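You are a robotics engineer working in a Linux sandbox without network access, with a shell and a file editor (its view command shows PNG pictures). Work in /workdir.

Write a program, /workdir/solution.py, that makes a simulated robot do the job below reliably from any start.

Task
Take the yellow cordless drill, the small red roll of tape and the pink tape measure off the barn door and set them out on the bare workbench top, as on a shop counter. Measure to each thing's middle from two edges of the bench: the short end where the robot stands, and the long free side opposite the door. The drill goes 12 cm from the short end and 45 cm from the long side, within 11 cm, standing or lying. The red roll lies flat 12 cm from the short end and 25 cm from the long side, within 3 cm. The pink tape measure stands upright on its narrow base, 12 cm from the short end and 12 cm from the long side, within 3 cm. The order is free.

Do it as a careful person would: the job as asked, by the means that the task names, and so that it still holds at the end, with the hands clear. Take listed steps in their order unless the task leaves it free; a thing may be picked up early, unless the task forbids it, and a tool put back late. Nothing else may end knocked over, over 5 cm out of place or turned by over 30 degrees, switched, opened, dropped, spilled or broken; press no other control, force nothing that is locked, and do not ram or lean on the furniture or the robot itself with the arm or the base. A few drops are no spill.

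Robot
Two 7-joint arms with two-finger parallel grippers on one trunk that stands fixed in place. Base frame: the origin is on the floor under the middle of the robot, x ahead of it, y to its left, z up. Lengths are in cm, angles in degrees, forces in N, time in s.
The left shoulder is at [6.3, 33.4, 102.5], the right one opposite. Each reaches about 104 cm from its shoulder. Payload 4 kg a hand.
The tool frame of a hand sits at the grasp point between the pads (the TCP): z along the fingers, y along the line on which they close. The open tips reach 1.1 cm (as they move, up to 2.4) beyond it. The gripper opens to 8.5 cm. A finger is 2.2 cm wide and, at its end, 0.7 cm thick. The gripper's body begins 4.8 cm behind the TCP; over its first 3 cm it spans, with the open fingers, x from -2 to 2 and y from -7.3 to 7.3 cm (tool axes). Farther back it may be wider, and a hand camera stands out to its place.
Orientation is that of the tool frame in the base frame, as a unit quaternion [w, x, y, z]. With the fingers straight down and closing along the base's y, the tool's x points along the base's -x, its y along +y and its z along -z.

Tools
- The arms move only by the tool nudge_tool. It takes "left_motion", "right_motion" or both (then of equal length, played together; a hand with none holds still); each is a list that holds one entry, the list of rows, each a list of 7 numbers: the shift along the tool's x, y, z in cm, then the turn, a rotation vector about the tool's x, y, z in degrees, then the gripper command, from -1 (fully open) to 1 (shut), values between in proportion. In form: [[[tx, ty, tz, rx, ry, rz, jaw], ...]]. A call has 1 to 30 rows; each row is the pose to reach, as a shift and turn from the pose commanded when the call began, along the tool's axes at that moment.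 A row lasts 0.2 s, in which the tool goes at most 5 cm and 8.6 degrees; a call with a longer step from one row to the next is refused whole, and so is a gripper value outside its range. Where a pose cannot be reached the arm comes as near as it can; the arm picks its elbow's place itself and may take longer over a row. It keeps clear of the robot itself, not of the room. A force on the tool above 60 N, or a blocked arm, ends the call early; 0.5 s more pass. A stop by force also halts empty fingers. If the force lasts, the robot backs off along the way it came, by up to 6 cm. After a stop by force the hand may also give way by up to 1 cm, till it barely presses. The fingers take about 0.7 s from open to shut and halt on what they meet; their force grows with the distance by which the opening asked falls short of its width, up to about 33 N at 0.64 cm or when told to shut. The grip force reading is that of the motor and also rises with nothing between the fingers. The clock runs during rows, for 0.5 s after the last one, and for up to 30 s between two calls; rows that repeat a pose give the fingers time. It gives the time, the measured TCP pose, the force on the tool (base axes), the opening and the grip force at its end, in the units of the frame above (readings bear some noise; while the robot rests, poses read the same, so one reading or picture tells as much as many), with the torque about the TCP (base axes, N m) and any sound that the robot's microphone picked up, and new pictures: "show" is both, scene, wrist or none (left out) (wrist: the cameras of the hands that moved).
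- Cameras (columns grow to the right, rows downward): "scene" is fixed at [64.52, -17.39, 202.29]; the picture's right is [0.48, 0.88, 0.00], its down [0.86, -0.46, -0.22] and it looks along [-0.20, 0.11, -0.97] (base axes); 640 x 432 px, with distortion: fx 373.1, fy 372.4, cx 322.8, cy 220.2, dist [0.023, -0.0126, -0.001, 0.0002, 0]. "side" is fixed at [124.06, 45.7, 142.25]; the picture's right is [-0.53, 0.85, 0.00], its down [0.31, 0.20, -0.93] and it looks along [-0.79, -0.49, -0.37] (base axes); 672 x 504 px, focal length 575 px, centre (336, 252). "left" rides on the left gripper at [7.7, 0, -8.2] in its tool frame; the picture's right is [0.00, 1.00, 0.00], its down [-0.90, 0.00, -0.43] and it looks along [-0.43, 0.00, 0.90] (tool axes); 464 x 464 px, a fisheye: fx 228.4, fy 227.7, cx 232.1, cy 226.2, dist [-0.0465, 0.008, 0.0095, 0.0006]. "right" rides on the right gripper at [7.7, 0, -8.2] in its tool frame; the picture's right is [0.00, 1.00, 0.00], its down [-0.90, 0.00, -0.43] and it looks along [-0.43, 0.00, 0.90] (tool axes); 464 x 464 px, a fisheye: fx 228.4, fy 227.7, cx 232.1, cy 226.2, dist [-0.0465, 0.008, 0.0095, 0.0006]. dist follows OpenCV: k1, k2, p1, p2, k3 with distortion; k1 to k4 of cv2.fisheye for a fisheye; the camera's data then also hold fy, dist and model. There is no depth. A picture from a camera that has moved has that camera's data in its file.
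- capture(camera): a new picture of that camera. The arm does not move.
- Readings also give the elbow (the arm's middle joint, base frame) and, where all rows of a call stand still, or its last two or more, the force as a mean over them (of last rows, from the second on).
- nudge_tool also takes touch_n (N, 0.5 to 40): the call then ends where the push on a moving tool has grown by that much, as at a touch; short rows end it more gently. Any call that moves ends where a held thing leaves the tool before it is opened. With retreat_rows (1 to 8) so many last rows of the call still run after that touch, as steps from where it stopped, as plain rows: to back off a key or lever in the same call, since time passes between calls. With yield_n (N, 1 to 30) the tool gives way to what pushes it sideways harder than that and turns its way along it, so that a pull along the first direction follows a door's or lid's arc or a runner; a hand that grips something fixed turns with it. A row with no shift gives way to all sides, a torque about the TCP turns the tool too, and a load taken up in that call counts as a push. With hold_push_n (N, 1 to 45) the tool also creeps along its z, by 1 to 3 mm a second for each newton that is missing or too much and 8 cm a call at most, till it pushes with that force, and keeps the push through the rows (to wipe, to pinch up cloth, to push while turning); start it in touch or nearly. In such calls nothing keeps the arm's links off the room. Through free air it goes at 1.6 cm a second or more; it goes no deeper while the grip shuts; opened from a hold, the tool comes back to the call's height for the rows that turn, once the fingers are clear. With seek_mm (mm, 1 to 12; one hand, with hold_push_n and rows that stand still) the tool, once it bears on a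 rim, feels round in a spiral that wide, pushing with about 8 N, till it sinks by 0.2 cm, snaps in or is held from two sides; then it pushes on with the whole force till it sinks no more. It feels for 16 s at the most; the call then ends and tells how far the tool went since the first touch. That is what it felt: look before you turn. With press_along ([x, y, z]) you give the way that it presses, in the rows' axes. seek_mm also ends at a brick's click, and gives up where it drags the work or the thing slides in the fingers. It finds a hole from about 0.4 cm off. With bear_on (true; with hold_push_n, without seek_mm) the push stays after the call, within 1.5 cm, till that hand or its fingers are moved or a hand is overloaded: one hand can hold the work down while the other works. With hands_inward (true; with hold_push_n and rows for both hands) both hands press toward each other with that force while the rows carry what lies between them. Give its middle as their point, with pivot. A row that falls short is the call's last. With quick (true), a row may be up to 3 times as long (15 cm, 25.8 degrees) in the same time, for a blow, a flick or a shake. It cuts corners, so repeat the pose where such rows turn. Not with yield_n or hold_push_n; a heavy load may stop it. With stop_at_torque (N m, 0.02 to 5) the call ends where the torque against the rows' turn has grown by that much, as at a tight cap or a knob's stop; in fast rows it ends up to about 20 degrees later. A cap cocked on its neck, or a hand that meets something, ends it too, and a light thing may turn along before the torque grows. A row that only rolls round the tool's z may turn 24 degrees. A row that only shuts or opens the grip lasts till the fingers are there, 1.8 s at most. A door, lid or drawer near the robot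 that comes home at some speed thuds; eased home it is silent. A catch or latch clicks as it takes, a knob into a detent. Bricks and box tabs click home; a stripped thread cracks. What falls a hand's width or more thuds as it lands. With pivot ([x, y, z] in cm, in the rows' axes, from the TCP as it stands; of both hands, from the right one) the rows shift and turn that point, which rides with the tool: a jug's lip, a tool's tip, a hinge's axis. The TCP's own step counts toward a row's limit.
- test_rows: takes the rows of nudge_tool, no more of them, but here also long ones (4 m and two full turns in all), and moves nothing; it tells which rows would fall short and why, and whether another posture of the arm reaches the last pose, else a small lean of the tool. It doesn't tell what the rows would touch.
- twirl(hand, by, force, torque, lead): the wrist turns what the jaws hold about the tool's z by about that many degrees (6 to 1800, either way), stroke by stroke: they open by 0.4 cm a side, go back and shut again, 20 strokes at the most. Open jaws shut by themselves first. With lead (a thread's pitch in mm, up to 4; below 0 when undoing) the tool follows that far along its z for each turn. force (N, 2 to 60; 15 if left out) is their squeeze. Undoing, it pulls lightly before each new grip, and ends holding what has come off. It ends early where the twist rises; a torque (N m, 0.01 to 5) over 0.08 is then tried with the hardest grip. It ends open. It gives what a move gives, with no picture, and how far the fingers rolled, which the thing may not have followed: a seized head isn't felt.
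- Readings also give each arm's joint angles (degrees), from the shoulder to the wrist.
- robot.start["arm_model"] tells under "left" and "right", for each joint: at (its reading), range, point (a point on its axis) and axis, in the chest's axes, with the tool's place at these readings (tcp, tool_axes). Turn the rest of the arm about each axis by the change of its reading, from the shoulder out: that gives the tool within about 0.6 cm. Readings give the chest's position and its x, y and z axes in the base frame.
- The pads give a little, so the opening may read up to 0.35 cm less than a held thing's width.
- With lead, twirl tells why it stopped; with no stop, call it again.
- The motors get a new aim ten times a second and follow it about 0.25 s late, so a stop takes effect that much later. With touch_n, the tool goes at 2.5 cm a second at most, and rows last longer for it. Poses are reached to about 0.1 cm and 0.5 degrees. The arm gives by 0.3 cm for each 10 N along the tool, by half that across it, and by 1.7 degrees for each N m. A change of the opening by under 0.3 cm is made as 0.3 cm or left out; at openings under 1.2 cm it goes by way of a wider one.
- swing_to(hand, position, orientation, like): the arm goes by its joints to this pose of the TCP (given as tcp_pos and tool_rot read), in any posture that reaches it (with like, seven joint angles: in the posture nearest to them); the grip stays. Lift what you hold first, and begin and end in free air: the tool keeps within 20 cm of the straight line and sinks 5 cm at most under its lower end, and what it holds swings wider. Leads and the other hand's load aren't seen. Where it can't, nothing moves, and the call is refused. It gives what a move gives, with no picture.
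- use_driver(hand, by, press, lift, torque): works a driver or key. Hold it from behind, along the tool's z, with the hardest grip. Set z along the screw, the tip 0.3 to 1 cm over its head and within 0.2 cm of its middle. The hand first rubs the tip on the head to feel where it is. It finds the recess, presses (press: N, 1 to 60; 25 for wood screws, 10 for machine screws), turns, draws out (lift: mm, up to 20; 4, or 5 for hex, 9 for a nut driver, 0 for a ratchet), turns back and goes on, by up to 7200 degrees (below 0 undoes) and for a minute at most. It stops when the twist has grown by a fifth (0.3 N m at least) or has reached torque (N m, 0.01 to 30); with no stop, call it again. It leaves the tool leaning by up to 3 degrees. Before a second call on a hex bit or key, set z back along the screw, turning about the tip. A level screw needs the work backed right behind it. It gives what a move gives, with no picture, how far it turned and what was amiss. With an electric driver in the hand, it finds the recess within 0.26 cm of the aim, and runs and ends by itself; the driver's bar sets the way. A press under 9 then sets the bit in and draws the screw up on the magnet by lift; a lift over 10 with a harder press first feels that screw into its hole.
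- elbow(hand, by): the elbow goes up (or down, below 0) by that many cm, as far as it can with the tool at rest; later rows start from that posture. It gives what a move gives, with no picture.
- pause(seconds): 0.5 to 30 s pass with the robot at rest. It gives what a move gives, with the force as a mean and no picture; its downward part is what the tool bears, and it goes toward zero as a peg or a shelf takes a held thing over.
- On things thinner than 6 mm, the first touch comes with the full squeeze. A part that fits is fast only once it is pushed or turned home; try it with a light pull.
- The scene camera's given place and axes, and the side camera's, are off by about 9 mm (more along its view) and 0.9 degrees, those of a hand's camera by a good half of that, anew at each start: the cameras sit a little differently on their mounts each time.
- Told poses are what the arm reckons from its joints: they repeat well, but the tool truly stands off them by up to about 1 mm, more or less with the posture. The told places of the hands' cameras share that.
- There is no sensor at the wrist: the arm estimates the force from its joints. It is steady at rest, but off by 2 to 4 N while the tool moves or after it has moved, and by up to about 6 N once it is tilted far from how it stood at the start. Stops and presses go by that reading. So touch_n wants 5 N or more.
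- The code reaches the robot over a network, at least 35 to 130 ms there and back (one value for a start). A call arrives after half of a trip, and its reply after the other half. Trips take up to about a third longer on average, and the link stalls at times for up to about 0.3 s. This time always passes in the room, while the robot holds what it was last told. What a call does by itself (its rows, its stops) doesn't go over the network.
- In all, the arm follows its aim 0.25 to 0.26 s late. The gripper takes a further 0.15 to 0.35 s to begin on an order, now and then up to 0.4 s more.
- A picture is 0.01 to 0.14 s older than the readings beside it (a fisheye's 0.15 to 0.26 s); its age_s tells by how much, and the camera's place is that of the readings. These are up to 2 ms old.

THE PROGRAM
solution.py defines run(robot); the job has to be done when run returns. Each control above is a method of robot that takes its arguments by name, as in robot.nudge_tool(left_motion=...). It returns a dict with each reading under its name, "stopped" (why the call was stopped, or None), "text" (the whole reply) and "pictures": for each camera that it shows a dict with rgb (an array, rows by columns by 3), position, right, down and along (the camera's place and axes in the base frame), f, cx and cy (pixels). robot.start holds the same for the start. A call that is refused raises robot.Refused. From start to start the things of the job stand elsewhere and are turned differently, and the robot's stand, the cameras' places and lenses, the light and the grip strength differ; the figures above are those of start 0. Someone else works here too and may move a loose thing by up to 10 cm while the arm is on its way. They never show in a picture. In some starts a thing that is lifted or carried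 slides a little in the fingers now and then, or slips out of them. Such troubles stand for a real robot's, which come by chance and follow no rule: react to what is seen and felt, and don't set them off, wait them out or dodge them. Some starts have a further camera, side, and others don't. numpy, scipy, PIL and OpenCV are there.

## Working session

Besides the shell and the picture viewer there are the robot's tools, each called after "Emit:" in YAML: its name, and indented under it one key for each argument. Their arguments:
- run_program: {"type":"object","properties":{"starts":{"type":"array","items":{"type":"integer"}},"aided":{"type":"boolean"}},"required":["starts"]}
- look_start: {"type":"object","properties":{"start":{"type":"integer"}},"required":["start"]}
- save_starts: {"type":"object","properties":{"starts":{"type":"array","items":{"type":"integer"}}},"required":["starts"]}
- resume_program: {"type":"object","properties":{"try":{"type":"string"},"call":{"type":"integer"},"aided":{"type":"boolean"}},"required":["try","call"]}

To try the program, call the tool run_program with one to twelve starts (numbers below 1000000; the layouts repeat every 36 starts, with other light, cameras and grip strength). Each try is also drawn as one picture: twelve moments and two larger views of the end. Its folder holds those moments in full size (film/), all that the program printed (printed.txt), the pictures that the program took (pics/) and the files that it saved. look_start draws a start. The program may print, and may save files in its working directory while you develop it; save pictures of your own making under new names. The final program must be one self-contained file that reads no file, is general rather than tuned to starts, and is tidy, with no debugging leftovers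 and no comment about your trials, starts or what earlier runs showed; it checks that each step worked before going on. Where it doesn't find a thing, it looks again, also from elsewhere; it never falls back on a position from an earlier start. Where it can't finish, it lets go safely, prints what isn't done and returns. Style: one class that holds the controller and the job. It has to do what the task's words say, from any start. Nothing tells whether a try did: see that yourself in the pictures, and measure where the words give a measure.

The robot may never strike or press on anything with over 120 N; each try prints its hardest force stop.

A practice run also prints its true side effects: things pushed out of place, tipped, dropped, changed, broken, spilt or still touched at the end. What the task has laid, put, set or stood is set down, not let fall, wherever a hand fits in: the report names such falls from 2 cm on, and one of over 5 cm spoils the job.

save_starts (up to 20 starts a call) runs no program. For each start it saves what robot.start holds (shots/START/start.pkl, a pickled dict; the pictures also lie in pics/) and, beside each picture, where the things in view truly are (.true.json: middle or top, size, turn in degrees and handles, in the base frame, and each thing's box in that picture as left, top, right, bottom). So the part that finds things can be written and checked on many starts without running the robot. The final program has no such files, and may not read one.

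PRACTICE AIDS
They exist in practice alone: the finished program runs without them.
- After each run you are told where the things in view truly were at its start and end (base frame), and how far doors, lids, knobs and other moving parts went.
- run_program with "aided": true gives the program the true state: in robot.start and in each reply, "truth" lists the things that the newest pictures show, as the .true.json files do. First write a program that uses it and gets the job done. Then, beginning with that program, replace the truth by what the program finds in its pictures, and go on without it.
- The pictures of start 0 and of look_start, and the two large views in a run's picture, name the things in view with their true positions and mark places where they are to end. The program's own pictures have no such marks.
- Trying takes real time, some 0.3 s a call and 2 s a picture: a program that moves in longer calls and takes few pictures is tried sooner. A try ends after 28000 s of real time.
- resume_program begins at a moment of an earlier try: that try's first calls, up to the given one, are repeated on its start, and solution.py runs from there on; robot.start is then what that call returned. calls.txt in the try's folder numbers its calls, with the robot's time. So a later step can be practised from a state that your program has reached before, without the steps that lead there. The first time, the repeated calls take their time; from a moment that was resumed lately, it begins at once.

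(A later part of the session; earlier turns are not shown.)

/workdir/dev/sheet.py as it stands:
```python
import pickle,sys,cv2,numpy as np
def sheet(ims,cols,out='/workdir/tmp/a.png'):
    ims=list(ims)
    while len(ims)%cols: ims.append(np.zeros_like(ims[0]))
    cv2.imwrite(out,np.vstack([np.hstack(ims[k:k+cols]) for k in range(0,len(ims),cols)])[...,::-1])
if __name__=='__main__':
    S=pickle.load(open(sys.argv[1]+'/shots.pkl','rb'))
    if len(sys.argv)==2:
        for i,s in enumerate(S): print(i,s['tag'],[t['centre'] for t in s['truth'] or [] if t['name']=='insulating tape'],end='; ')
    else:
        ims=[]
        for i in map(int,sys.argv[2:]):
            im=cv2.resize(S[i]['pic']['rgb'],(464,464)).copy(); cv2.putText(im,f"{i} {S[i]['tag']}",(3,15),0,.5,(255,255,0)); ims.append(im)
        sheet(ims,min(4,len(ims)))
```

Emit:
run_program:
  starts: [97,10010,11011,12012,13013,14014,15015,16016,17017,18018,19019,20020]
  aided: false

```text
start 97: the simulator could not run this start; take another

start 10010: the program ran to its end; ended at 384 s after 230 calls; force stops 0; side effects: none; picture: runs/025_start10010/film.png
truly, at the start (base frame, cm): cordless drill middle [39.8, -44.1, 105.4], turned 112.0 degrees; insulating tape middle [66.5, -39.7, 91.3], turned -152.0 degrees; tape measure middle [79.8, -36.1, 93.9], turned 90.0 degrees; drill gear slider middle [39.4, -44.2, 116.2], slid to 0.0 (shut 0.0, open 1.2); drill clutch collar middle [46.5, -41.4, 112.6], turned to 0.0 degrees (shut 0.0, open 240.0); drill direction switch middle [40.0, -43.5, 108.9], slid to 0.5 (shut -0.5, open 0.5); drill chuck middle [50.1, -39.9, 112.6], turned to -0.0 degrees (shut 0.0, open 360.0); chuck sleeve middle [50.2, -39.9, 112.6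], turned to 0.0 degrees (shut 0.0, open 180.0); drill trigger middle [41.4, -43.5, 106.7], slid to -0.0 (shut 0.0, open 0.9); 35 mm Forstner bit middle [54.2, -38.3, 112.6], turned 112.0 degrees; black battery pack release key middle [44.8, -42.1, 95.3], turned to -0.0 degrees (shut 0.0, open 9.0); black battery pack middle [40.5, -43.8, 93.0], turned 112.0 degrees
truly, at the end (base frame, cm): cordless drill middle [65.6, -15.1, 101.0], turned 107.0 degrees; workbench top top [149.0, 0.6, 86.0], turned 90.0 degrees; insulating tape middle [65.6, 4.9, 86.9], turned -103.0 degrees; tape measure middle [65.7, 17.9, 89.5], turned 131.0 degrees; drill gear slider middle [65.3, -15.2, 111.8], slid to 0.0 (shut 0.0, open 1.2); drill direction switch middle [65.9, -14.5, 104.5], slid to 0.5 (shut -0.5, open 0.5); drill clutch collar middle [72.5, -13.0, 108.2], turned to 0.0 degrees (shut 0.0, open 240.0); drill trigger middle [67.2, -14.6, 102.3], slid to -0.0 (shut 0.0, open 0.9); drill chuck middle [76.2, -11.9, 108.2], turned to -0.0 degrees (shut 0.0, open 360.0); chuck sleeve middle [76.3, -11.8, 108.2], turned to 0.0 degrees (shut 0.0, open 180.0); 35 mm Forstner bit middle [80.5, -10.6, 108.2], turned 107.0 degrees; black battery pack release key middle [70.7, -13.5, 90.9], turned to -0.0 degrees (shut 0.0, open 9.0); black battery pack middle [66.4, -14.8, 88.6], turned 107.0 degrees
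truly, parts that move: drill gear slider slides from 0 (shut) to 12 (open) mm: 0 at the start, 0 to 0 on the way, 0 at the end; drill clutch collar turns from 0 (shut) to 240 (open) degrees: 0 at the start, 0 to 0 on the way, 0 at the end; drill direction switch slides from -5 (shut) to 5 (open) mm: 5 at the start, 5 to 5 on the way, 5 at the end; drill chuck turns from 0 (shut) to 360 (open) degrees: -0 at the start, -0 to -0 on the way, -0 at the end; chuck sleeve turns from 0 (shut) to 180 (open) degrees: 0 at the start, 0 to 0 on the way, 0 at the end; drill trigger slides from 0 (shut) to 9 (open) mm: -0 at the start, -0 to -0 on the way, -0 at the end; black battery pack release key turns from 0 (shut) to 9 (open) degrees: -0 at the start, -0 to -0 on the way, -0 at the end
All three things are in place.

start 11011: the program ran to its end; ended at 414 s after 246 calls; force stops 0; side effects: none; picture: runs/025_start11011/film.png
truly, at the start (base frame, cm): cordless drill middle [29.8, -29.2, 105.4], turned 113.0 degrees; insulating tape middle [67.5, -23.1, 91.3], turned -93.0 degrees; tape measure middle [82.4, -19.6, 93.9], turned 90.0 degrees; drill chuck middle [40.1, -24.9, 112.6], turned to -0.0 degrees (shut 0.0, open 360.0); chuck sleeve middle [40.2, -24.9, 112.6], turned to 0.0 degrees (shut 0.0, open 180.0); drill clutch collar middle [36.5, -26.4, 112.6], turned to 0.0 degrees (shut 0.0, open 240.0); 35 mm Forstner bit middle [44.2, -23.2, 112.6], turned 113.0 degrees; drill gear slider middle [29.5, -29.3, 116.2], slid to 0.0 (shut 0.0, open 1.2); drill direction switch middle [30.0, -28.5, 108.9], slid to 0.5 (shut -0.5, open 0.5); drill trigger middle [31.4, -28.5, 106.7], slid to -0.0 (shut 0.0, open 0.9); black battery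 pack release key middle [34.8, -27.1, 95.3], turned to -0.0 degrees (shut 0.0, open 9.0); black battery pack middle [30.6, -28.8, 93.0], turned 113.0 degrees
truly, at the end (base frame, cm): cordless drill middle [55.3, -0.3, 101.0], turned 123.0 degrees; workbench top top [139.0, 15.5, 86.0], turned 90.0 degrees; insulating tape middle [55.8, 19.8, 86.9], turned -58.0 degrees; tape measure middle [55.7, 32.8, 89.5], turned 143.0 degrees; drill gear slider middle [55.0, -0.5, 111.8], slid to 0.0 (shut 0.0, open 1.2); drill clutch collar middle [61.4, 3.7, 108.2], turned to 0.0 degrees (shut 0.0, open 240.0); drill direction switch middle [55.4, 0.4, 104.5], slid to 0.5 (shut -0.5, open 0.5); drill chuck middle [64.6, 5.8, 108.2], turned to 0.0 degrees (shut 0.0, open 360.0); chuck sleeve middle [64.7, 5.8, 108.2], turned to 0.0 degrees (shut 0.0, open 180.0); drill trigger middle [56.8, 0.6, 102.3], slid to -0.0 (shut 0.0, open 0.9); 35 mm Forstner bit middle [68.3, 8.2, 108.2], turned 123.0 degrees; black battery pack release key middle [59.8, 2.6, 90.9], turned to -0.0 degrees (shut 0.0, open 9.0); black battery pack middle [56.0, 0.2, 88.6], turned 123.0 degrees
truly, parts that move: drill chuck turns from 0 (shut) to 360 (open) degrees: -0 at the start, -0 to -0 on the way, 0 at the end; chuck sleeve turns from 0 (shut) to 180 (open) degrees: 0 at the start, 0 to 0 on the way, 0 at the end; drill clutch collar turns from 0 (shut) to 240 (open) degrees: 0 at the start, 0 to 0 on the way, 0 at the end; drill gear slider slides from 0 (shut) to 12 (open) mm: 0 at the start, 0 to 0 on the way, 0 at the end; drill direction switch slides from -5 (shut) to 5 (open) mm: 5 at the start, 5 to 5 on the way, 5 at the end; drill trigger slides from 0 (shut) to 9 (open) mm: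 -0 at the start, -0 to -0 on the way, -0 at the end; black battery pack release key turns from 0 (shut) to 9 (open) degrees: -0 at the start, -0 to -0 on the way, -0 at the end
All three things are in place.

start 12012: the simulator could not run this start; take another

start 13013: the program ran to its end; ended at 310 s after 181 calls; force stops 0; side effects: none; picture: runs/025_start13013/film.png
truly, at the start (base frame, cm): cordless drill middle [39.8, -29.1, 105.4], turned 112.0 degrees; insulating tape middle [57.3, -23.1, 91.3], turned 77.0 degrees; tape measure middle [70.8, -25.1, 93.9], turned 90.0 degrees; drill gear slider middle [39.4, -29.2, 116.2], slid to 0.0 (shut 0.0, open 1.2); drill direction switch middle [40.0, -28.5, 108.9], slid to 0.5 (shut -0.5, open 0.5); drill clutch collar middle [46.5, -26.4, 112.6], turned to 0.0 degrees (shut 0.0, open 240.0); drill chuck middle [50.0, -24.9, 112.6], turned to -0.0 degrees (shut 0.0, open 360.0); drill trigger middle [41.4, -28.5, 106.7], slid to -0.0 (shut 0.0, open 0.9); chuck sleeve middle [50.2, -24.9, 112.6], turned to 0.0 degrees (shut 0.0, open 180.0); 35 mm Forstner bit middle [54.2, -23.3, 112.6], turned 112.0 degrees; black battery pack release key middle [44.8, -27.1, 95.3], turned to -0.0 degrees (shut 0.0, open 9.0); black battery pack middle [40.5, -28.8, 93.0], turned 112.0 degrees
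truly, at the end (base frame, cm): cordless drill middle [65.6, -0.1, 101.0], turned 119.0 degrees; workbench top top [149.0, 15.6, 86.0], turned 90.0 degrees; insulating tape middle [65.8, 19.9, 86.9], turned 110.0 degrees; tape measure middle [65.7, 33.0, 89.5], turned 138.0 degrees; drill gear slider middle [65.3, -0.3, 111.8], slid to 0.0 (shut 0.0, open 1.2); drill direction switch middle [65.7, 0.5, 104.5], slid to 0.5 (shut -0.5, open 0.5); drill clutch collar middle [71.9, 3.4, 108.2], turned to 0.0 degrees (shut 0.0, open 240.0); drill trigger middle [67.1, 0.7, 102.3], slid to -0.0 (shut 0.0, open 0.9); drill chuck middle [75.3, 5.2, 108.2], turned to 0.0 degrees (shut 0.0, open 360.0); chuck sleeve middle [75.4, 5.3, 108.2], turned to 0.0 degrees (shut 0.0, open 180.0); 35 mm Forstner bit middle [79.2, 7.3, 108.2], turned 119.0 degrees; black battery pack release key middle [70.3, 2.5, 90.9], turned to -0.0 degrees (shut 0.0, open 9.0); black battery pack middle [66.3, 0.3, 88.6], turned 119.0 degrees
truly, parts that move: drill gear slider slides from 0 (shut) to 12 (open) mm: 0 at the start, 0 to 0 on the way, 0 at the end; drill direction switch slides from -5 (shut) to 5 (open) mm: 5 at the start, 5 to 5 on the way, 5 at the end; drill clutch collar turns from 0 (shut) to 240 (open) degrees: 0 at the start, 0 to 0 on the way, 0 at the end; drill chuck turns from 0 (shut) to 360 (open) degrees: -0 at the start, -0 to -0 on the way, 0 at the end; drill trigger slides from 0 (shut) to 9 (open) mm: -0 at the start, -0 to -0 on the way, -0 at the end; chuck sleeve turns from 0 (shut) to 180 (open) degrees: 0 at the start, 0 to 0 on the way, 0 at the end; black battery pack release key turns from 0 (shut) to 9 (open) degrees: -0 at the start, -0 to -0 on the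 way, -0 at the end
All three things are in place.

start 14014: the program ran to its end; ended at 324 s after 191 calls; force stops 0; side effects: none; picture: runs/025_start14014/film.png
truly, at the start (base frame, cm): cordless drill middle [34.7, -34.1, 105.4], turned 112.0 degrees; workbench top top [144.0, 10.5, 86.0], turned 90.0 degrees; insulating tape middle [68.4, -23.5, 91.3], turned -82.0 degrees; tape measure middle [92.1, -25.3, 93.9], turned 90.0 degrees; drill chuck middle [45.0, -30.0, 112.6], turned to -0.0 degrees (shut 0.0, open 360.0); chuck sleeve middle [45.2, -29.9, 112.6], turned to 0.0 degrees (shut 0.0, open 180.0); drill clutch collar middle [41.5, -31.4, 112.6], turned to 0.0 degrees (shut 0.0, open 240.0); 35 mm Forstner bit middle [49.2, -28.3, 112.6], turned 112.0 degrees; drill gear slider middle [34.4, -34.3, 116.2], slid to 0.0 (shut 0.0, open 1.2); drill direction switch middle [35.0, -33.5, 108.9], slid to 0.5 (shut -0.5, open 0.5); drill trigger middle [36.4, -33.5, 106.7], slid to -0.0 (shut 0.0, open 0.9); black battery pack release key middle [39.7, -32.1, 95.3], turned to -0.0 degrees (shut 0.0, open 9.0); black battery pack middle [35.5, -33.8, 93.0], turned 112.0 degrees
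truly, at the end (base frame, cm): cordless drill middle [60.0, -5.6, 101.0], turned 117.0 degrees; workbench top top [144.0, 10.5, 86.0], turned 90.0 degrees; insulating tape middle [60.9, 14.7, 86.9], turned -51.0 degrees; tape measure middle [60.9, 27.8, 89.5], turned 138.0 degrees; drill gear slider middle [59.7, -5.7, 111.8], slid to 0.0 (shut 0.0, open 1.2); drill clutch collar middle [66.5, -2.3, 108.2], turned to 0.0 degrees (shut 0.0, open 240.0); drill direction switch middle [60.2, -4.9, 104.5], slid to 0.5 (shut -0.5, open 0.5); drill chuck middle [69.9, -0.5, 108.2], turned to 0.0 degrees (shut 0.0, open 360.0); chuck sleeve middle [70.0, -0.4, 108.2], turned to 0.0 degrees (shut 0.0, open 180.0); drill trigger middle [61.6, -4.8, 102.3], slid to -0.0 (shut 0.0, open 0.9); 35 mm Forstner bit middle [73.8, 1.5, 108.2], turned 117.0 degrees; black battery pack release key middle [64.8, -3.1, 90.9], turned to -0.0 degrees (shut 0.0, open 9.0); black battery pack middle [60.8, -5.2, 88.6], turned 117.0 degrees
truly, parts that move: drill chuck turns from 0 (shut) to 360 (open) degrees: -0 at the start, -0 to -0 on the way, 0 at the end; chuck sleeve turns from 0 (shut) to 180 (open) degrees: 0 at the start, 0 to 0 on the way, 0 at the end; drill clutch collar turns from 0 (shut) to 240 (open) degrees: 0 at the start, 0 to 0 on the way, 0 at the end; drill gear slider slides from 0 (shut) to 12 (open) mm: 0 at the start, 0 to 0 on the way, 0 at the end; drill direction switch slides from -5 (shut) to 5 (open) mm: 5 at the start, 5 to 5 on the way, 5 at the end; drill trigger slides from 0 (shut) to 9 (open) mm: -0 at the start, -0 to -0 on the way, -0 at the end; black battery pack release key turns from 0 (shut) to 9 (open) degrees: -0 at the start, -0 to -0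 on the way, -0 at the end
All three things are in place.

start 15015: the program ran to its end; ended at 304 s after 178 calls; force stops 0; side effects: none; picture: runs/025_start15015/film.png
truly, at the start (base frame, cm): cordless drill middle [34.7, -34.1, 105.4], turned 112.0 degrees; workbench top top [144.0, 10.5, 86.0], turned 90.0 degrees; insulating tape middle [52.7, -24.8, 91.3], turned 57.0 degrees; tape measure middle [76.1, -24.8, 93.9], turned 90.0 degrees; drill clutch collar middle [41.5, -31.4, 112.6], turned to 0.0 degrees (shut 0.0, open 240.0); drill chuck middle [45.0, -30.0, 112.6], turned to -0.0 degrees (shut 0.0, open 360.0); chuck sleeve middle [45.2, -29.9, 112.6], turned to 0.0 degrees (shut 0.0, open 180.0); drill gear slider middle [34.4, -34.3, 116.2], slid to 0.0 (shut 0.0, open 1.2); drill direction switch middle [35.0, -33.5, 108.9], slid to 0.5 (shut -0.5, open 0.5); drill trigger middle [36.4, -33.5, 106.7], slid to -0.0 (shut 0.0, open 0.9); 35 mm Forstner bit middle [49.2, -28.3, 112.6], turned 112.0 degrees; black battery pack release key middle [39.7, -32.1, 95.3], turned to -0.0 degrees (shut 0.0, open 9.0); black battery pack middle [35.5, -33.8, 93.0], turned 112.0 degrees
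truly, at the end (base frame, cm): cordless drill middle [60.4, -5.2, 101.0], turned 117.0 degrees; workbench top top [144.0, 10.5, 86.0], turned 90.0 degrees; insulating tape middle [60.8, 14.9, 86.9], turned 88.0 degrees; tape measure middle [60.7, 27.9, 89.5], turned 137.0 degrees; drill gear slider middle [60.1, -5.3, 111.8], slid to 0.0 (shut 0.0, open 1.2); drill direction switch middle [60.6, -4.5, 104.5], slid to 0.5 (shut -0.5, open 0.5); drill clutch collar middle [66.9, -1.9, 108.2], turned to 0.0 degrees (shut 0.0, open 240.0); drill chuck middle [70.4, -0.2, 108.2], turned to 0.0 degrees (shut 0.0, open 360.0); chuck sleeve middle [70.5, -0.2, 108.2], turned to 0.0 degrees (shut 0.0, open 180.0); drill trigger middle [62.0, -4.4, 102.3], slid to -0.0 (shut 0.0, open 0.9); 35 mm Forstner bit middle [74.3, 1.8, 108.2], turned 117.0 degrees; black battery pack release key middle [65.2, -2.8, 90.9], turned to -0.0 degrees (shut 0.0, open 9.0); black battery pack middle [61.2, -4.8, 88.6], turned 117.0 degrees
truly, parts that move: drill clutch collar turns from 0 (shut) to 240 (open) degrees: 0 at the start, 0 to 0 on the way, 0 at the end; drill chuck turns from 0 (shut) to 360 (open) degrees: -0 at the start, -0 to -0 on the way, 0 at the end; chuck sleeve turns from 0 (shut) to 180 (open) degrees: 0 at the start, 0 to 0 on the way, 0 at the end; drill gear slider slides from 0 (shut) to 12 (open) mm: 0 at the start, 0 to 0 on the way, 0 at the end; drill direction switch slides from -5 (shut) to 5 (open) mm: 5 at the start, 5 to 5 on the way, 5 at the end; drill trigger slides from 0 (shut) to 9 (open) mm: -0 at the start, -0 to -0 on the way, -0 at the end; black battery pack release key turns from 0 (shut) to 9 (open) degrees: -0 at the start, -0 to -0 on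 the way, -0 at the end
All three things are in place.

start 16016: the program ran to its end; ended at 398 s after 247 calls; force stops 0; side effects: none; picture: runs/025_start16016/film.png
truly, at the start (base frame, cm): cordless drill middle [34.8, -34.1, 105.4], turned 112.0 degrees; insulating tape middle [78.3, -26.0, 91.3], turned -164.0 degrees; tape measure middle [96.3, -25.8, 93.9], turned 90.0 degrees; drill gear slider middle [34.4, -34.2, 116.2], slid to 0.0 (shut 0.0, open 1.2); drill clutch collar middle [41.5, -31.4, 112.6], turned to 0.0 degrees (shut 0.0, open 240.0); drill chuck middle [45.0, -30.0, 112.6], turned to -0.0 degrees (shut 0.0, open 360.0); chuck sleeve middle [45.2, -29.9, 112.6], turned to 0.0 degrees (shut 0.0, open 180.0); drill direction switch middle [35.0, -33.5, 108.9], slid to 0.5 (shut -0.5, open 0.5); drill trigger middle [36.4, -33.5, 106.7], slid to -0.0 (shut 0.0, open 0.9); 35 mm Forstner bit middle [49.2, -28.3, 112.6], turned 112.0 degrees; black battery pack release key middle [39.8, -32.1, 95.3], turned to -0.0 degrees (shut 0.0, open 9.0); black battery pack middle [35.5, -33.8, 93.0], turned 112.0 degrees
truly, at the end (base frame, cm): cordless drill middle [60.7, -5.3, 101.0], turned 118.0 degrees; workbench top top [144.0, 10.6, 86.0], turned 90.0 degrees; insulating tape middle [60.1, 13.9, 86.9], turned -121.0 degrees; tape measure middle [61.1, 27.6, 89.5], turned 139.0 degrees; drill gear slider middle [60.4, -5.5, 111.8], slid to 0.0 (shut 0.0, open 1.2); drill clutch collar middle [67.1, -1.9, 108.2], turned to 0.0 degrees (shut 0.0, open 240.0); drill direction switch middle [60.9, -4.6, 104.5], slid to 0.5 (shut -0.5, open 0.5); drill chuck middle [70.5, -0.1, 108.2], turned to 0.0 degrees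 (shut 0.0, open 360.0); chuck sleeve middle [70.7, -0.1, 108.2], turned to 0.0 degrees (shut 0.0, open 180.0); drill trigger middle [62.2, -4.5, 102.3], slid to -0.0 (shut 0.0, open 0.9); 35 mm Forstner bit middle [74.5, 1.9, 108.2], turned 118.0 degrees; black battery pack release key middle [65.5, -2.8, 90.9], turned to -0.0 degrees (shut 0.0, open 9.0); black battery pack middle [61.5, -4.9, 88.6], turned 118.0 degrees
truly, parts that move: drill gear slider slides from 0 (shut) to 12 (open) mm: 0 at the start, 0 to 0 on the way, 0 at the end; drill clutch collar turns from 0 (shut) to 240 (open) degrees: 0 at the start, 0 to 0 on the way, 0 at the end; drill chuck turns from 0 (shut) to 360 (open) degrees: -0 at the start, -0 to -0 on the way, 0 at the end; chuck sleeve turns from 0 (shut) to 180 (open) degrees: 0 at the start, 0 to 0 on the way, 0 at the end; drill direction switch slides from -5 (shut) to 5 (open) mm: 5 at the start, 5 to 5 on the way, 5 at the end; drill trigger slides from 0 (shut) to 9 (open) mm: -0 at the start, -0 to -0 on the way, -0 at the end; black battery pack release key turns from 0 (shut) to 9 (open) degrees: -0 at the start, -0 to -0 on the way, -0 at the end; hanger wheel turns from 0 (shut) to 360 (open) degrees: 0 at the start, 0 to 0 on the way, 0 at the end
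All three things are in place.

start 17017: the program ran to its end; ended at 352 s after 213 calls; force stops 0; side effects: none; picture: runs/025_start17017/film.png
truly, at the start (base frame, cm): cordless drill middle [29.6, -28.6, 105.4], turned 107.0 degrees; insulating tape middle [53.3, -23.8, 91.3], turned -63.0 degrees; tape measure middle [71.6, -26.0, 93.9], turned 90.0 degrees; drill clutch collar middle [36.6, -26.4, 112.6], turned to 0.0 degrees (shut 0.0, open 240.0); drill chuck middle [40.2, -25.3, 112.6], turned to -0.0 degrees (shut 0.0, open 360.0); chuck sleeve middle [40.4, -25.2, 112.6], turned to 0.0 degrees (shut 0.0, open 180.0); drill gear slider middle [29.3, -28.7, 116.2], slid to 0.0 (shut 0.0, open 1.2); 35 mm Forstner bit middle [44.5, -23.9, 112.6], turned 107.0 degrees; drill direction switch middle [29.9, -28.0, 108.9], slid to 0.5 (shut -0.5, open 0.5); drill trigger middle [31.3, -28.1, 106.7], slid to -0.0 (shut 0.0, open 0.9); black battery pack release key middle [34.8, -27.0, 95.3], turned to -0.0 degrees (shut 0.0, open 9.0); black battery pack middle [30.4, -28.4, 93.0], turned 107.0 degrees
truly, at the end (base frame, cm): cordless drill middle [55.1, -0.6, 101.0], turned 124.0 degrees; workbench top top [139.0, 15.6, 86.0], turned 90.0 degrees; insulating tape middle [55.8, 19.7, 86.9], turned 8.0 degrees; tape measure middle [55.7, 32.7, 89.5], turned 143.0 degrees; drill gear slider middle [54.8, -0.8, 111.8], slid to 0.0 (shut 0.0, open 1.2); drill clutch collar middle [61.1, 3.4, 108.2], turned to 0.0 degrees (shut 0.0, open 240.0); drill direction switch middle [55.2, 0.0, 104.5], slid to 0.5 (shut -0.5, open 0.5); drill chuck middle [64.3, 5.6, 108.2], turned to 0.0 degrees (shut 0.0, open 360.0); chuck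 sleeve middle [64.4, 5.7, 108.2], turned to 0.0 degrees (shut 0.0, open 180.0); drill trigger middle [56.6, 0.3, 102.3], slid to -0.0 (shut 0.0, open 0.9); 35 mm Forstner bit middle [68.0, 8.1, 108.2], turned 124.0 degrees; black battery pack release key middle [59.6, 2.4, 90.9], turned to -0.0 degrees (shut 0.0, open 9.0); black battery pack middle [55.8, -0.2, 88.6], turned 124.0 degrees
truly, parts that move: drill clutch collar turns from 0 (shut) to 240 (open) degrees: 0 at the start, 0 to 0 on the way, 0 at the end; drill chuck turns from 0 (shut) to 360 (open) degrees: -0 at the start, -0 to -0 on the way, 0 at the end; chuck sleeve turns from 0 (shut) to 180 (open) degrees: 0 at the start, 0 to 0 on the way, 0 at the end; drill gear slider slides from 0 (shut) to 12 (open) mm: 0 at the start, 0 to 0 on the way, 0 at the end; drill direction switch slides from -5 (shut) to 5 (open) mm: 5 at the start, 5 to 5 on the way, 5 at the end; drill trigger slides from 0 (shut) to 9 (open) mm: -0 at the start, -0 to -0 on the way, -0 at the end; black battery pack release key turns from 0 (shut) to 9 (open) degrees: -0 at the start, -0 to -0 on the way, -0 at the end
All three things are in place.

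start 18018: the program ran to its end; ended at 301 s after 171 calls; force stops 0; side effects: none; picture: runs/025_start18018/film.png
truly, at the start (base frame, cm): cordless drill middle [34.7, -34.1, 105.4], turned 112.0 degrees; insulating tape middle [74.1, -28.1, 91.3], turned -30.0 degrees; tape measure middle [81.8, -24.4, 93.9], turned 90.0 degrees; chuck sleeve middle [45.2, -29.9, 112.6], turned to 0.0 degrees (shut 0.0, open 180.0); drill chuck middle [45.0, -30.0, 112.6], turned to -0.0 degrees (shut 0.0, open 360.0); drill clutch collar middle [41.5, -31.4, 112.6], turned to 0.0 degrees (shut 0.0, open 240.0); 35 mm Forstner bit middle [49.2, -28.3, 112.6], turned 112.0 degrees; drill gear slider middle [34.4, -34.3, 116.2], slid to 0.0 (shut 0.0, open 1.2); drill direction switch middle [35.0, -33.5, 108.9], slid to 0.5 (shut -0.5, open 0.5); drill trigger middle [36.4, -33.5, 106.7], slid to -0.0 (shut 0.0, open 0.9); black battery pack release key middle [39.7, -32.1, 95.3], turned to -0.0 degrees (shut 0.0, open 9.0); black battery pack middle [35.5, -33.8, 93.0], turned 112.0 degrees
truly, at the end (base frame, cm): cordless drill middle [60.6, -5.1, 101.0], turned 117.0 degrees; workbench top top [144.0, 10.5, 86.0], turned 90.0 degrees; insulating tape middle [60.8, 15.1, 86.9], turned 6.0 degrees; tape measure middle [60.8, 28.0, 89.5], turned 138.0 degrees; drill gear slider middle [60.3, -5.2, 111.8], slid to 0.0 (shut 0.0, open 1.2); drill direction switch middle [60.8, -4.4, 104.5], slid to 0.5 (shut -0.5, open 0.5); drill clutch collar middle [67.1, -1.8, 108.2], turned to 0.0 degrees (shut 0.0, open 240.0); drill chuck middle [70.5, 0.0, 108.2], turned to 0.0 degrees (shut 0.0, open 360.0); chuck sleeve middle [70.6, 0.0, 108.2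], turned to 0.0 degrees (shut 0.0, open 180.0); drill trigger middle [62.1, -4.3, 102.3], slid to -0.0 (shut 0.0, open 0.9); 35 mm Forstner bit middle [74.4, 2.0, 108.2], turned 117.0 degrees; black battery pack release key middle [65.4, -2.6, 90.9], turned to -0.0 degrees (shut 0.0, open 9.0); black battery pack middle [61.3, -4.7, 88.6], turned 117.0 degrees
truly, parts that move: chuck sleeve turns from 0 (shut) to 180 (open) degrees: 0 at the start, 0 to 0 on the way, 0 at the end; drill chuck turns from 0 (shut) to 360 (open) degrees: -0 at the start, -0 to -0 on the way, 0 at the end; drill clutch collar turns from 0 (shut) to 240 (open) degrees: 0 at the start, 0 to 0 on the way, 0 at the end; drill gear slider slides from 0 (shut) to 12 (open) mm: 0 at the start, 0 to 0 on the way, 0 at the end; drill direction switch slides from -5 (shut) to 5 (open) mm: 5 at the start, 5 to 5 on the way, 5 at the end; drill trigger slides from 0 (shut) to 9 (open) mm: -0 at the start, -0 to -0 on the way, -0 at the end; black battery pack release key turns from 0 (shut) to 9 (open) degrees: -0 at the start, -0 to -0 on the way, -0 at the end
All three things are in place.

start 19019: the program ran to its end; ended at 300 s after 171 calls; force stops 0; side effects: none; picture: runs/025_start19019/film.png
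truly, at the start (base frame, cm): cordless drill middle [30.2, -34.3, 105.4], turned 112.0 degrees; insulating tape middle [53.9, -26.5, 91.3], turned 150.0 degrees; tape measure middle [82.7, -29.5, 93.9], turned 90.0 degrees; chuck sleeve middle [40.6, -30.0, 112.6], turned to 0.0 degrees (shut 0.0, open 180.0); drill chuck middle [40.4, -30.0, 112.6], turned to -0.0 degrees (shut 0.0, open 360.0); drill clutch collar middle [36.9, -31.5, 112.6], turned to 0.0 degrees (shut 0.0, open 240.0); 35 mm Forstner bit middle [44.5, -28.4, 112.6], turned 112.0 degrees; drill gear slider middle [29.8, -34.4, 116.2], slid to 0.0 (shut 0.0, open 1.2); drill direction switch middle [30.4, -33.6, 108.9], slid to 0.5 (shut -0.5, open 0.5); drill trigger middle [31.8, -33.6, 106.7], slid to -0.0 (shut 0.0, open 0.9); black battery pack release key middle [35.1, -32.2, 95.3], turned to -0.0 degrees (shut 0.0, open 9.0); black battery pack middle [30.9, -33.9, 93.0], turned 112.0 degrees; hex bolt middle [71.2, 11.8, 88.8], turned 107.0 degrees
truly, at the end (base frame, cm): cordless drill middle [54.2, -5.9, 101.0], turned 119.0 degrees; workbench top top [139.0, 10.6, 86.0], turned 90.0 degrees; insulating tape middle [55.7, 14.9, 86.9], turned -174.0 degrees; tape measure middle [55.6, 27.9, 89.5], turned 140.0 degrees; drill gear slider middle [53.9, -6.1, 111.8], slid to 0.0 (shut 0.0, open 1.2); drill clutch collar middle [60.6, -2.4, 108.2], turned to 0.0 degrees (shut 0.0, open 240.0); drill direction switch middle [54.4, -5.3, 104.5], slid to 0.5 (shut -0.5, open 0.5); drill chuck middle [64.0, -0.6, 108.2], turned to -0.0 degrees (shut 0.0, open 360.0); chuck sleeve middle [64.1, -0.5, 108.2], turned to 0.0 degrees (shut 0.0, open 180.0); drill trigger middle [55.8, -5.1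, 102.3], slid to -0.0 (shut 0.0, open 0.9); 35 mm Forstner bit middle [67.9, 1.6, 108.2], turned 119.0 degrees; black battery pack release key middle [59.0, -3.3, 90.9], turned to -0.0 degrees (shut 0.0, open 9.0); black battery pack middle [55.0, -5.5, 88.6], turned 119.0 degrees
truly, parts that move: chuck sleeve turns from 0 (shut) to 180 (open) degrees: 0 at the start, 0 to 0 on the way, 0 at the end; drill chuck turns from 0 (shut) to 360 (open) degrees: -0 at the start, -0 to -0 on the way, -0 at the end; drill clutch collar turns from 0 (shut) to 240 (open) degrees: 0 at the start, 0 to 0 on the way, 0 at the end; drill gear slider slides from 0 (shut) to 12 (open) mm: 0 at the start, 0 to 0 on the way, 0 at the end; drill direction switch slides from -5 (shut) to 5 (open) mm: 5 at the start, 5 to 5 on the way, 5 at the end; drill trigger slides from 0 (shut) to 9 (open) mm: -0 at the start, -0 to -0 on the way, -0 at the end; black battery pack release key turns from 0 (shut) to 9 (open) degrees: -0 at the start, -0 to -0 on the way, -0 at the end
All three things are in place.

start 20020: the program ran to its end; ended at 281 s after 166 calls; force stops 0; side effects: none; picture: runs/025_start20020/film.png
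truly, at the start (base frame, cm): cordless drill middle [29.7, -29.2, 105.4], turned 112.0 degrees; workbench top top [139.0, 15.5, 86.0], turned 90.0 degrees; insulating tape middle [57.5, -17.9, 91.3], turned -78.0 degrees; tape measure middle [76.2, -18.5, 93.9], turned 90.0 degrees; drill chuck middle [40.0, -25.0, 112.6], turned to -0.0 degrees (shut 0.0, open 360.0); chuck sleeve middle [40.1, -24.9, 112.6], turned to 0.0 degrees (shut 0.0, open 180.0); drill clutch collar middle [36.5, -26.4, 112.6], turned to 0.0 degrees (shut 0.0, open 240.0); drill gear slider middle [29.4, -29.3, 116.2], slid to 0.0 (shut 0.0, open 1.2); 35 mm Forstner bit middle [44.1, -23.3, 112.6], turned 112.0 degrees; drill direction switch middle [29.9, -28.5, 108.9], slid to 0.5 (shut -0.5, open 0.5); drill trigger middle [31.3, -28.5, 106.7], slid to -0.0 (shut 0.0, open 0.9); black battery pack release key middle [34.7, -27.1, 95.3], turned to -0.0 degrees (shut 0.0, open 9.0); black battery pack middle [30.5, -28.9, 93.0], turned 112.0 degrees
truly, at the end (base frame, cm): cordless drill middle [55.4, -0.1, 101.0], turned 124.0 degrees; workbench top top [139.0, 15.5, 86.0], turned 90.0 degrees; insulating tape middle [55.7, 20.2, 86.9], turned -49.0 degrees; tape measure middle [55.8, 33.3, 89.5], turned 144.0 degrees; drill gear slider middle [55.1, -0.3, 111.8], slid to -0.0 (shut 0.0, open 1.2); drill clutch collar middle [61.4, 4.0, 108.2], turned to 0.0 degrees (shut 0.0, open 240.0); drill direction switch middle [55.5, 0.6, 104.5], slid to 0.5 (shut -0.5, open 0.5); drill chuck middle [64.6, 6.1, 108.2], turned to -0.0 degrees (shut 0.0, open 360.0); chuck sleeve middle [64.7, 6.2, 108.2], turned to 0.0 degrees (shut 0.0, open 180.0); drill trigger middle [56.8, 0.9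, 102.3], slid to -0.0 (shut 0.0, open 0.9); 35 mm Forstner bit middle [68.2, 8.6, 108.2], turned 124.0 degrees; black battery pack release key middle [59.8, 2.9, 90.9], turned to -0.0 degrees (shut 0.0, open 9.0); black battery pack middle [56.1, 0.4, 88.6], turned 124.0 degrees
truly, parts that move: drill chuck turns from 0 (shut) to 360 (open) degrees: -0 at the start, -0 to -0 on the way, -0 at the end; chuck sleeve turns from 0 (shut) to 180 (open) degrees: 0 at the start, 0 to 0 on the way, 0 at the end; drill clutch collar turns from 0 (shut) to 240 (open) degrees: 0 at the start, 0 to 0 on the way, 0 at the end; drill gear slider slides from 0 (shut) to 12 (open) mm: 0 at the start, 0 to 0 on the way, -0 at the end; drill direction switch slides from -5 (shut) to 5 (open) mm: 5 at the start, 5 to 5 on the way, 5 at the end; drill trigger slides from 0 (shut) to 9 (open) mm: -0 at the start, -0 to -0 on the way, -0 at the end; black battery pack release key turns from 0 (shut) to 9 (open) degrees: -0 at the start, -0 to -0 on the way, -0 at the end
All three things are in place.
```

```bash
cd /workdir && python3 - <<'E'
import numpy as np, glob, os, re
R={10010:((149.0,0.6),(65.6,-15.1),(65.6,4.9),(65.7,17.9)),
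11011:((139.0,15.5),(55.3,-0.3),(55.8,19.8),(55.7,32.8)),
13013:((149.0,15.6),(65.6,-0.1),(65.8,19.9),(65.7,33.0)),
14014:((144.0,10.5),(60.0,-5.6),(60.9,14.7),(60.9,27.8)),
15015:((144.0,10.5),(60.4,-5.2),(60.8,14.9),(60.7,27.9)),
16016:((144.0,10.6),(60.7,-5.3),(60.1,13.9),(61.1,27.6)),
17017:((139.0,15.6),(55.1,-0.6),(55.8,19.7),(55.7,32.7)),
18018:((144.0,10.5),(60.6,-5.1),(60.8,15.1),(60.8,28.0)),
19019:((139.0,10.6),(54.2,-5.9),(55.7,14.9),(55.6,27.9)),
20020:((139.0,15.5),(55.4,-0.1),(55.7,20.2),(55.8,33.3))}
for s,(b,d,r,t) in R.items():
    X,Y=b
    e=[np.hypot(p[0]-(X-83),p[1]-(Y+o)) for p,o in ((d,-15.5),(r,4.5),(t,17.5))]
    sc=sorted(int(os.path.basename(f)[:3]) for f in glob.glob(f'runs/025_start{s}/pics/*_scene.png'))
    print(s,'drill %.1f roll %.1f tm %.1f'%tuple(e),'scene pics',sc)
E
ls runs/025_start16016; cat tmp/sheet.py
```

```text
10010 drill 0.4 roll 0.4 tm 0.4 scene pics [0, 6, 37, 76, 104, 135, 166, 187, 223, 255]
11011 drill 0.8 roll 0.3 tm 0.4 scene pics [0, 6, 37, 73, 116, 143, 173, 201, 233, 272]
13013 drill 0.4 roll 0.3 tm 0.3 scene pics [0, 6, 37, 74, 102, 136, 169, 204]
14014 drill 1.2 roll 0.3 tm 0.2 scene pics [0, 6, 37, 73, 113, 144, 181, 215]
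15015 drill 0.6 roll 0.2 tm 0.3 scene pics [0, 6, 37, 73, 118, 127, 166, 200]
16016 drill 0.5 roll 1.5 tm 0.5 scene pics [0, 6, 37, 74, 112, 145, 175, 214, 240, 273]
17017 drill 1.1 roll 0.4 tm 0.5 scene pics [0, 6, 37, 73, 114, 142, 181, 204, 236]
18018 drill 0.4 roll 0.2 tm 0.2 scene pics [0, 6, 37, 73, 119, 152, 193]
19019 drill 2.1 roll 0.4 tm 0.4 scene pics [0, 6, 37, 74, 119, 154, 187]
20020 drill 0.6 roll 0.4 tm 0.4 scene pics [0, 6, 37, 41, 77, 120, 153, 187]
calls.txt
film
film.png
pics
printed.txt
solution.py
import sys,glob,os
from PIL import Image,ImageDraw
d=sys.argv[1]; a=int(sys.argv[2]); b=int(sys.argv[3])
fs=[f for f in sorted(glob.glob(d+'/pics/*.png')) if not os.path.basename(f).startswith('000')][a:b]
W=200;n=9
S=Image.new('RGB',(W*n,W*((len(fs)+n-1)//n)))
for i,f in enumerate(fs):
    im=Image.open(f).convert('RGB'); im.thumbnail((W,W))
    ImageDraw.Draw(im).text((2,2),os.path.basename(f)[:-4],fill=(0,255,0))
    S.paste(im,(W*(i%n),W*(i//n)))
S.save('tmp/sheet.png')
```

View /workdir/runs/025_start16016/film.png

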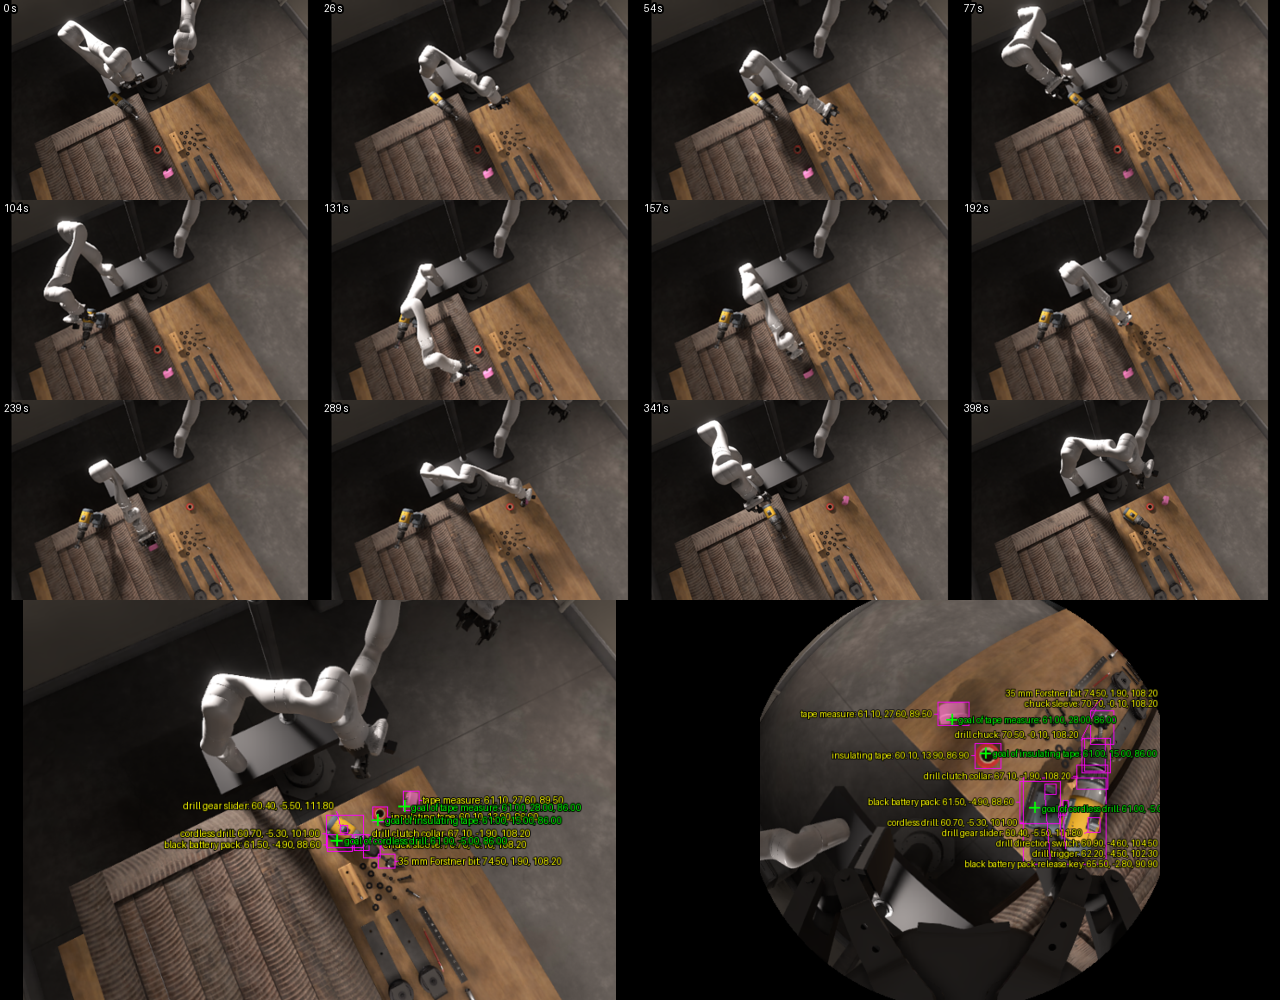

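```bash
cd /workdir && sed -n 60,100p runs/025_start10010/calls.txt | cut -c1-220; cat runs/025_start10010/printed.txt; ls runs/025_start10010/pics | tr '\n' ' ' | sed 's/[0-9]*_[a-z]*.json //g'; cat runs/025_start10010/pics/076_scene.json | head -40
```

```text
60 120.5 s capture
61 123.2 s swing_to
62 126.5 s swing_to
63 127.6 s pause
64 127.7 s capture
65 132.2 s swing_to
66 133.3 s pause
67 133.4 s capture
68 137.7 s swing_to
69 138.8 s pause
70 139.0 s capture
71 143.0 s swing_to
72 144.1 s pause
73 144.2 s capture
74 147.3 s swing_to
75 148.4 s pause
76 148.5 s capture
77 152.0 s nudge_tool
78 153.1 s pause
79 153.2 s capture
80 156.7 s nudge_tool
81 157.8 s pause
82 158.0 s capture
83 160.6 s nudge_tool
84 160.7 s capture
85 163.4 s swing_to
86 164.5 s pause
87 164.6 s capture
88 169.0 s swing_to
89 170.1 s pause
90 170.2 s capture
91 173.0 s swing_to
92 174.1 s pause
93 174.2 s capture
94 177.7 s nudge_tool
95 178.8 s pause
96 178.9 s capture
97 182.3 s nudge_tool
98 183.4 s pause
99 183.6 s capture
100 186.1 s nudge_tool
All three things are in place.
000_left.png 000_right.png 000_scene.png 000_side.png 006_scene.png 009_right.png 013_right.png 017_right.png 021_right.png 025_right.png 029_right.png 032_right.png 036_right.png 037_scene.png 040_right.png 044_right.png 048_right.png 052_right.png 055_right.png 075_right.png 076_scene.png 081_right.png 084_right.png 088_right.png 091_right.png 095_right.png 098_right.png 102_right.png 104_scene.png 107_right.png 111_right.png 114_right.png 117_right.png 121_right.png 123_right.png 126_right.png 128_right.png 131_right.png 135_scene.png 138_right.png 141_right.png 145_right.png 148_right.png 151_right.png 154_right.png 157_right.png 159_right.png 165_right.png 166_scene.png 169_right.png 172_right.png 176_right.png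 178_right.png 181_right.png 183_right.png 187_scene.png 190_right.png 193_right.png 196_right.png 200_right.png 203_right.png 205_right.png 208_right.png 210_right.png 213_right.png 215_right.png 217_right.png 222_right.png 223_scene.png 226_right.png 229_right.png 232_right.png 254_right.png 255_scene.png 258_right.png 260_right.png 262_right.png {"position": [65.63, -5.45, 198.41], "right": [-0.2846, 0.9587, 0.0], "down": [0.9209, 0.2733, -0.278], "along": [-0.2665, -0.0791, -0.9606], "f": 448.1, "cx": 322.8, "cy": 220.2, "fy": 447.2, "dist": [0.023, -0.0126, -0.001, 0.0002, 0], "model": "radial", "age_s": 0.078}
```

```bash
cd /workdir && python3 - <<'E'
import glob,os
from PIL import Image,ImageDraw
starts=[10010,11011,13013,14014,15015,16016,17017]
W,H=240,200
S=Image.new('RGB',(W*8,H*len(starts)))
for r,s in enumerate(starts):
    fs=[f for f in sorted(glob.glob(f'runs/025_start{s}/pics/*_scene.png')) if int(os.path.basename(f)[:3])>30]
    for c,f in enumerate(fs[:8]):
        im=Image.open(f).convert('RGB').crop((130,110,520,432)).resize((W,H))
        ImageDraw.Draw(im).text((2,2),f'{s} {os.path.basename(f)[:3]}',fill=(0,255,0))
        S.paste(im,(W*c,H*r))
S.save('tmp/retries.png')
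E
```

```text
(no output)
```

View /workdir/tmp/retries.png

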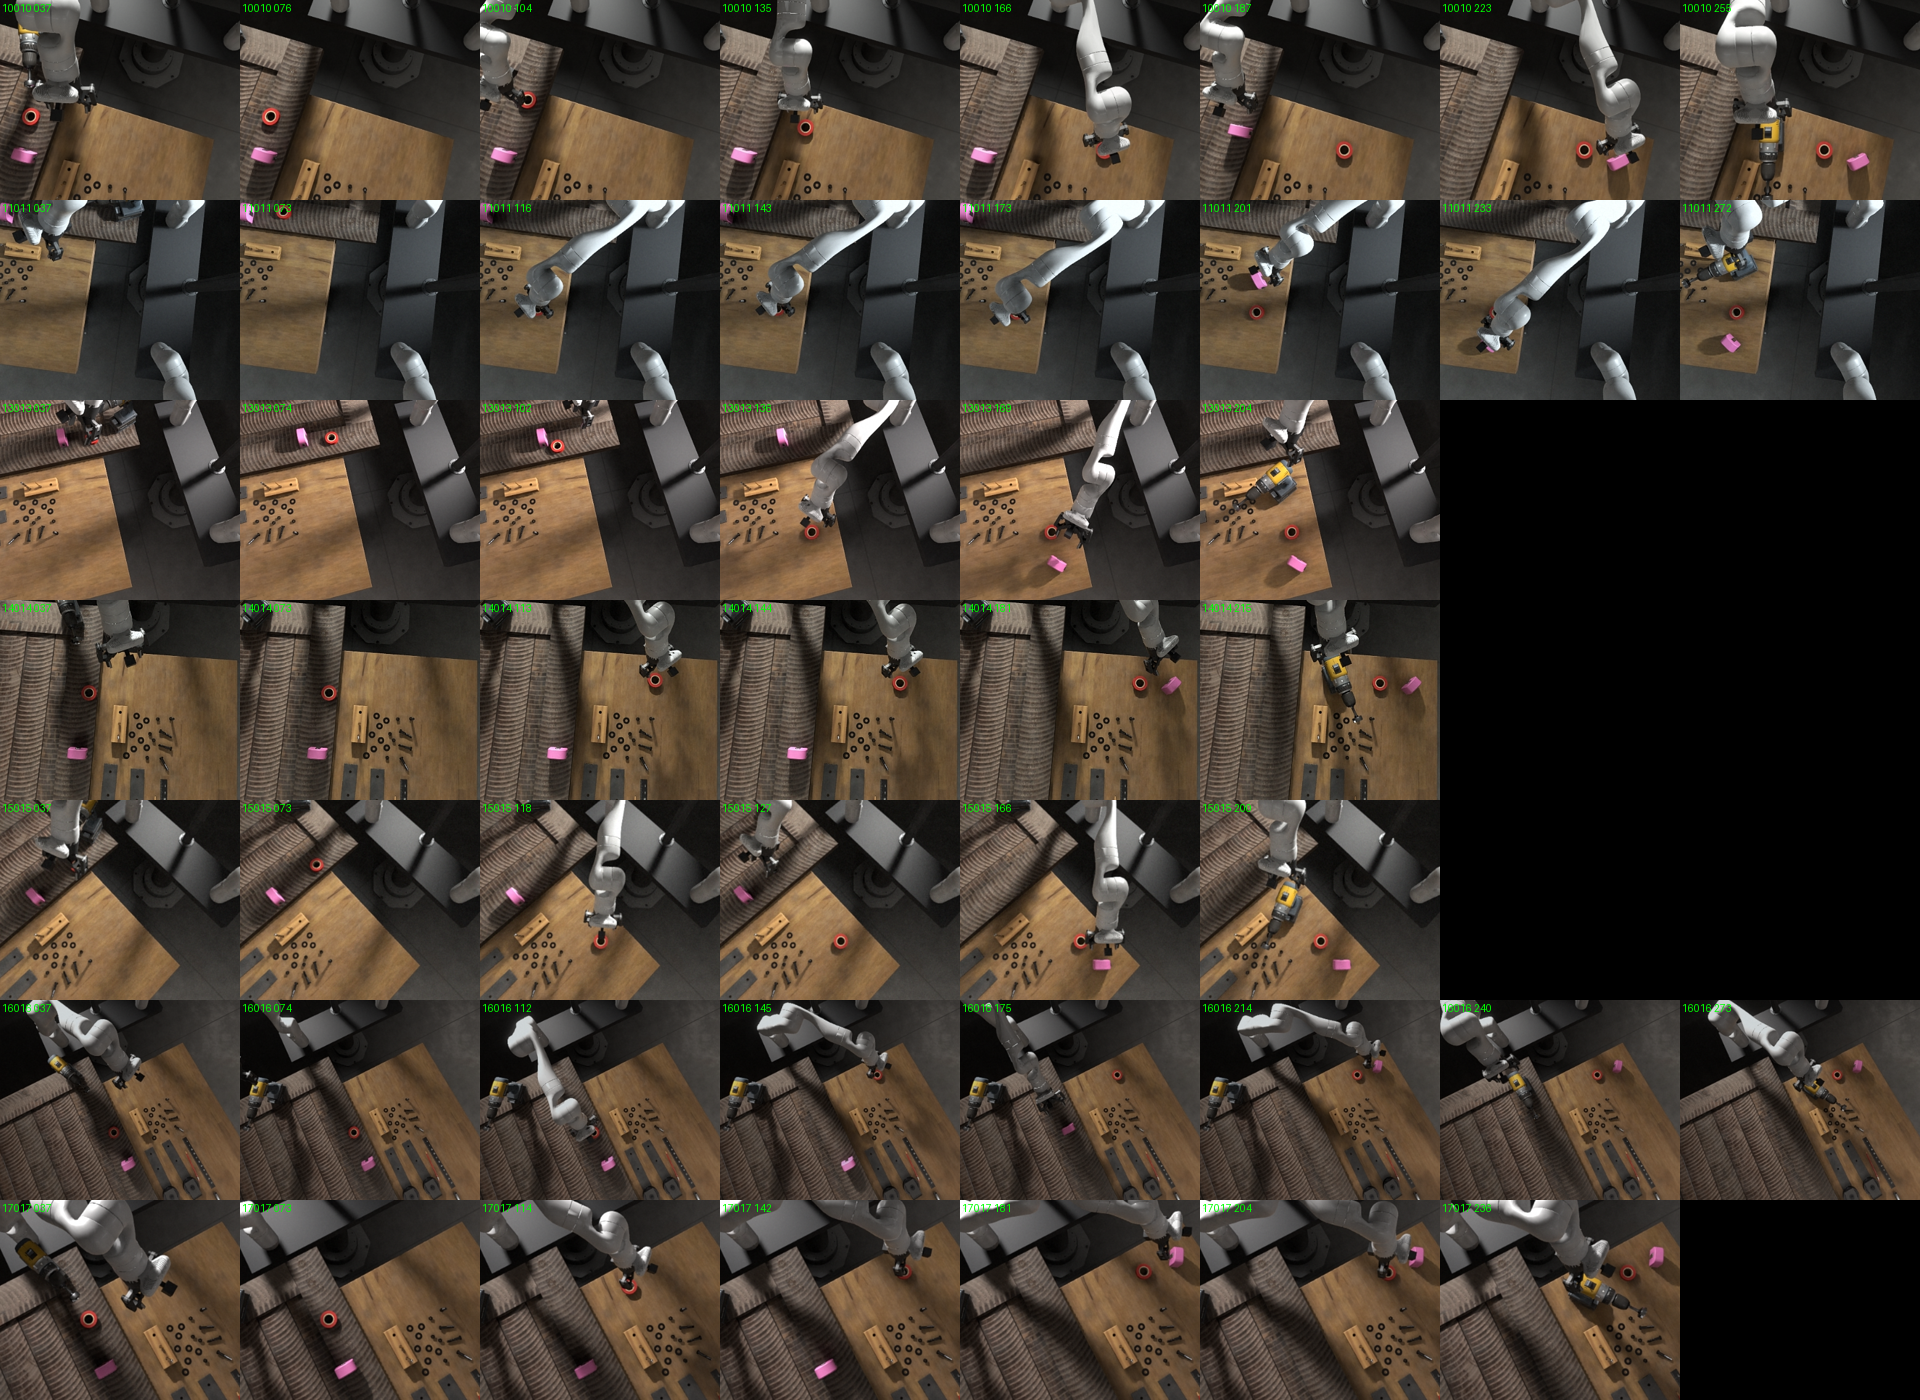

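```bash
cd /workdir && python3 tmp/sheet.py runs/025_start10010 14 77
```

```text
(no output)
```

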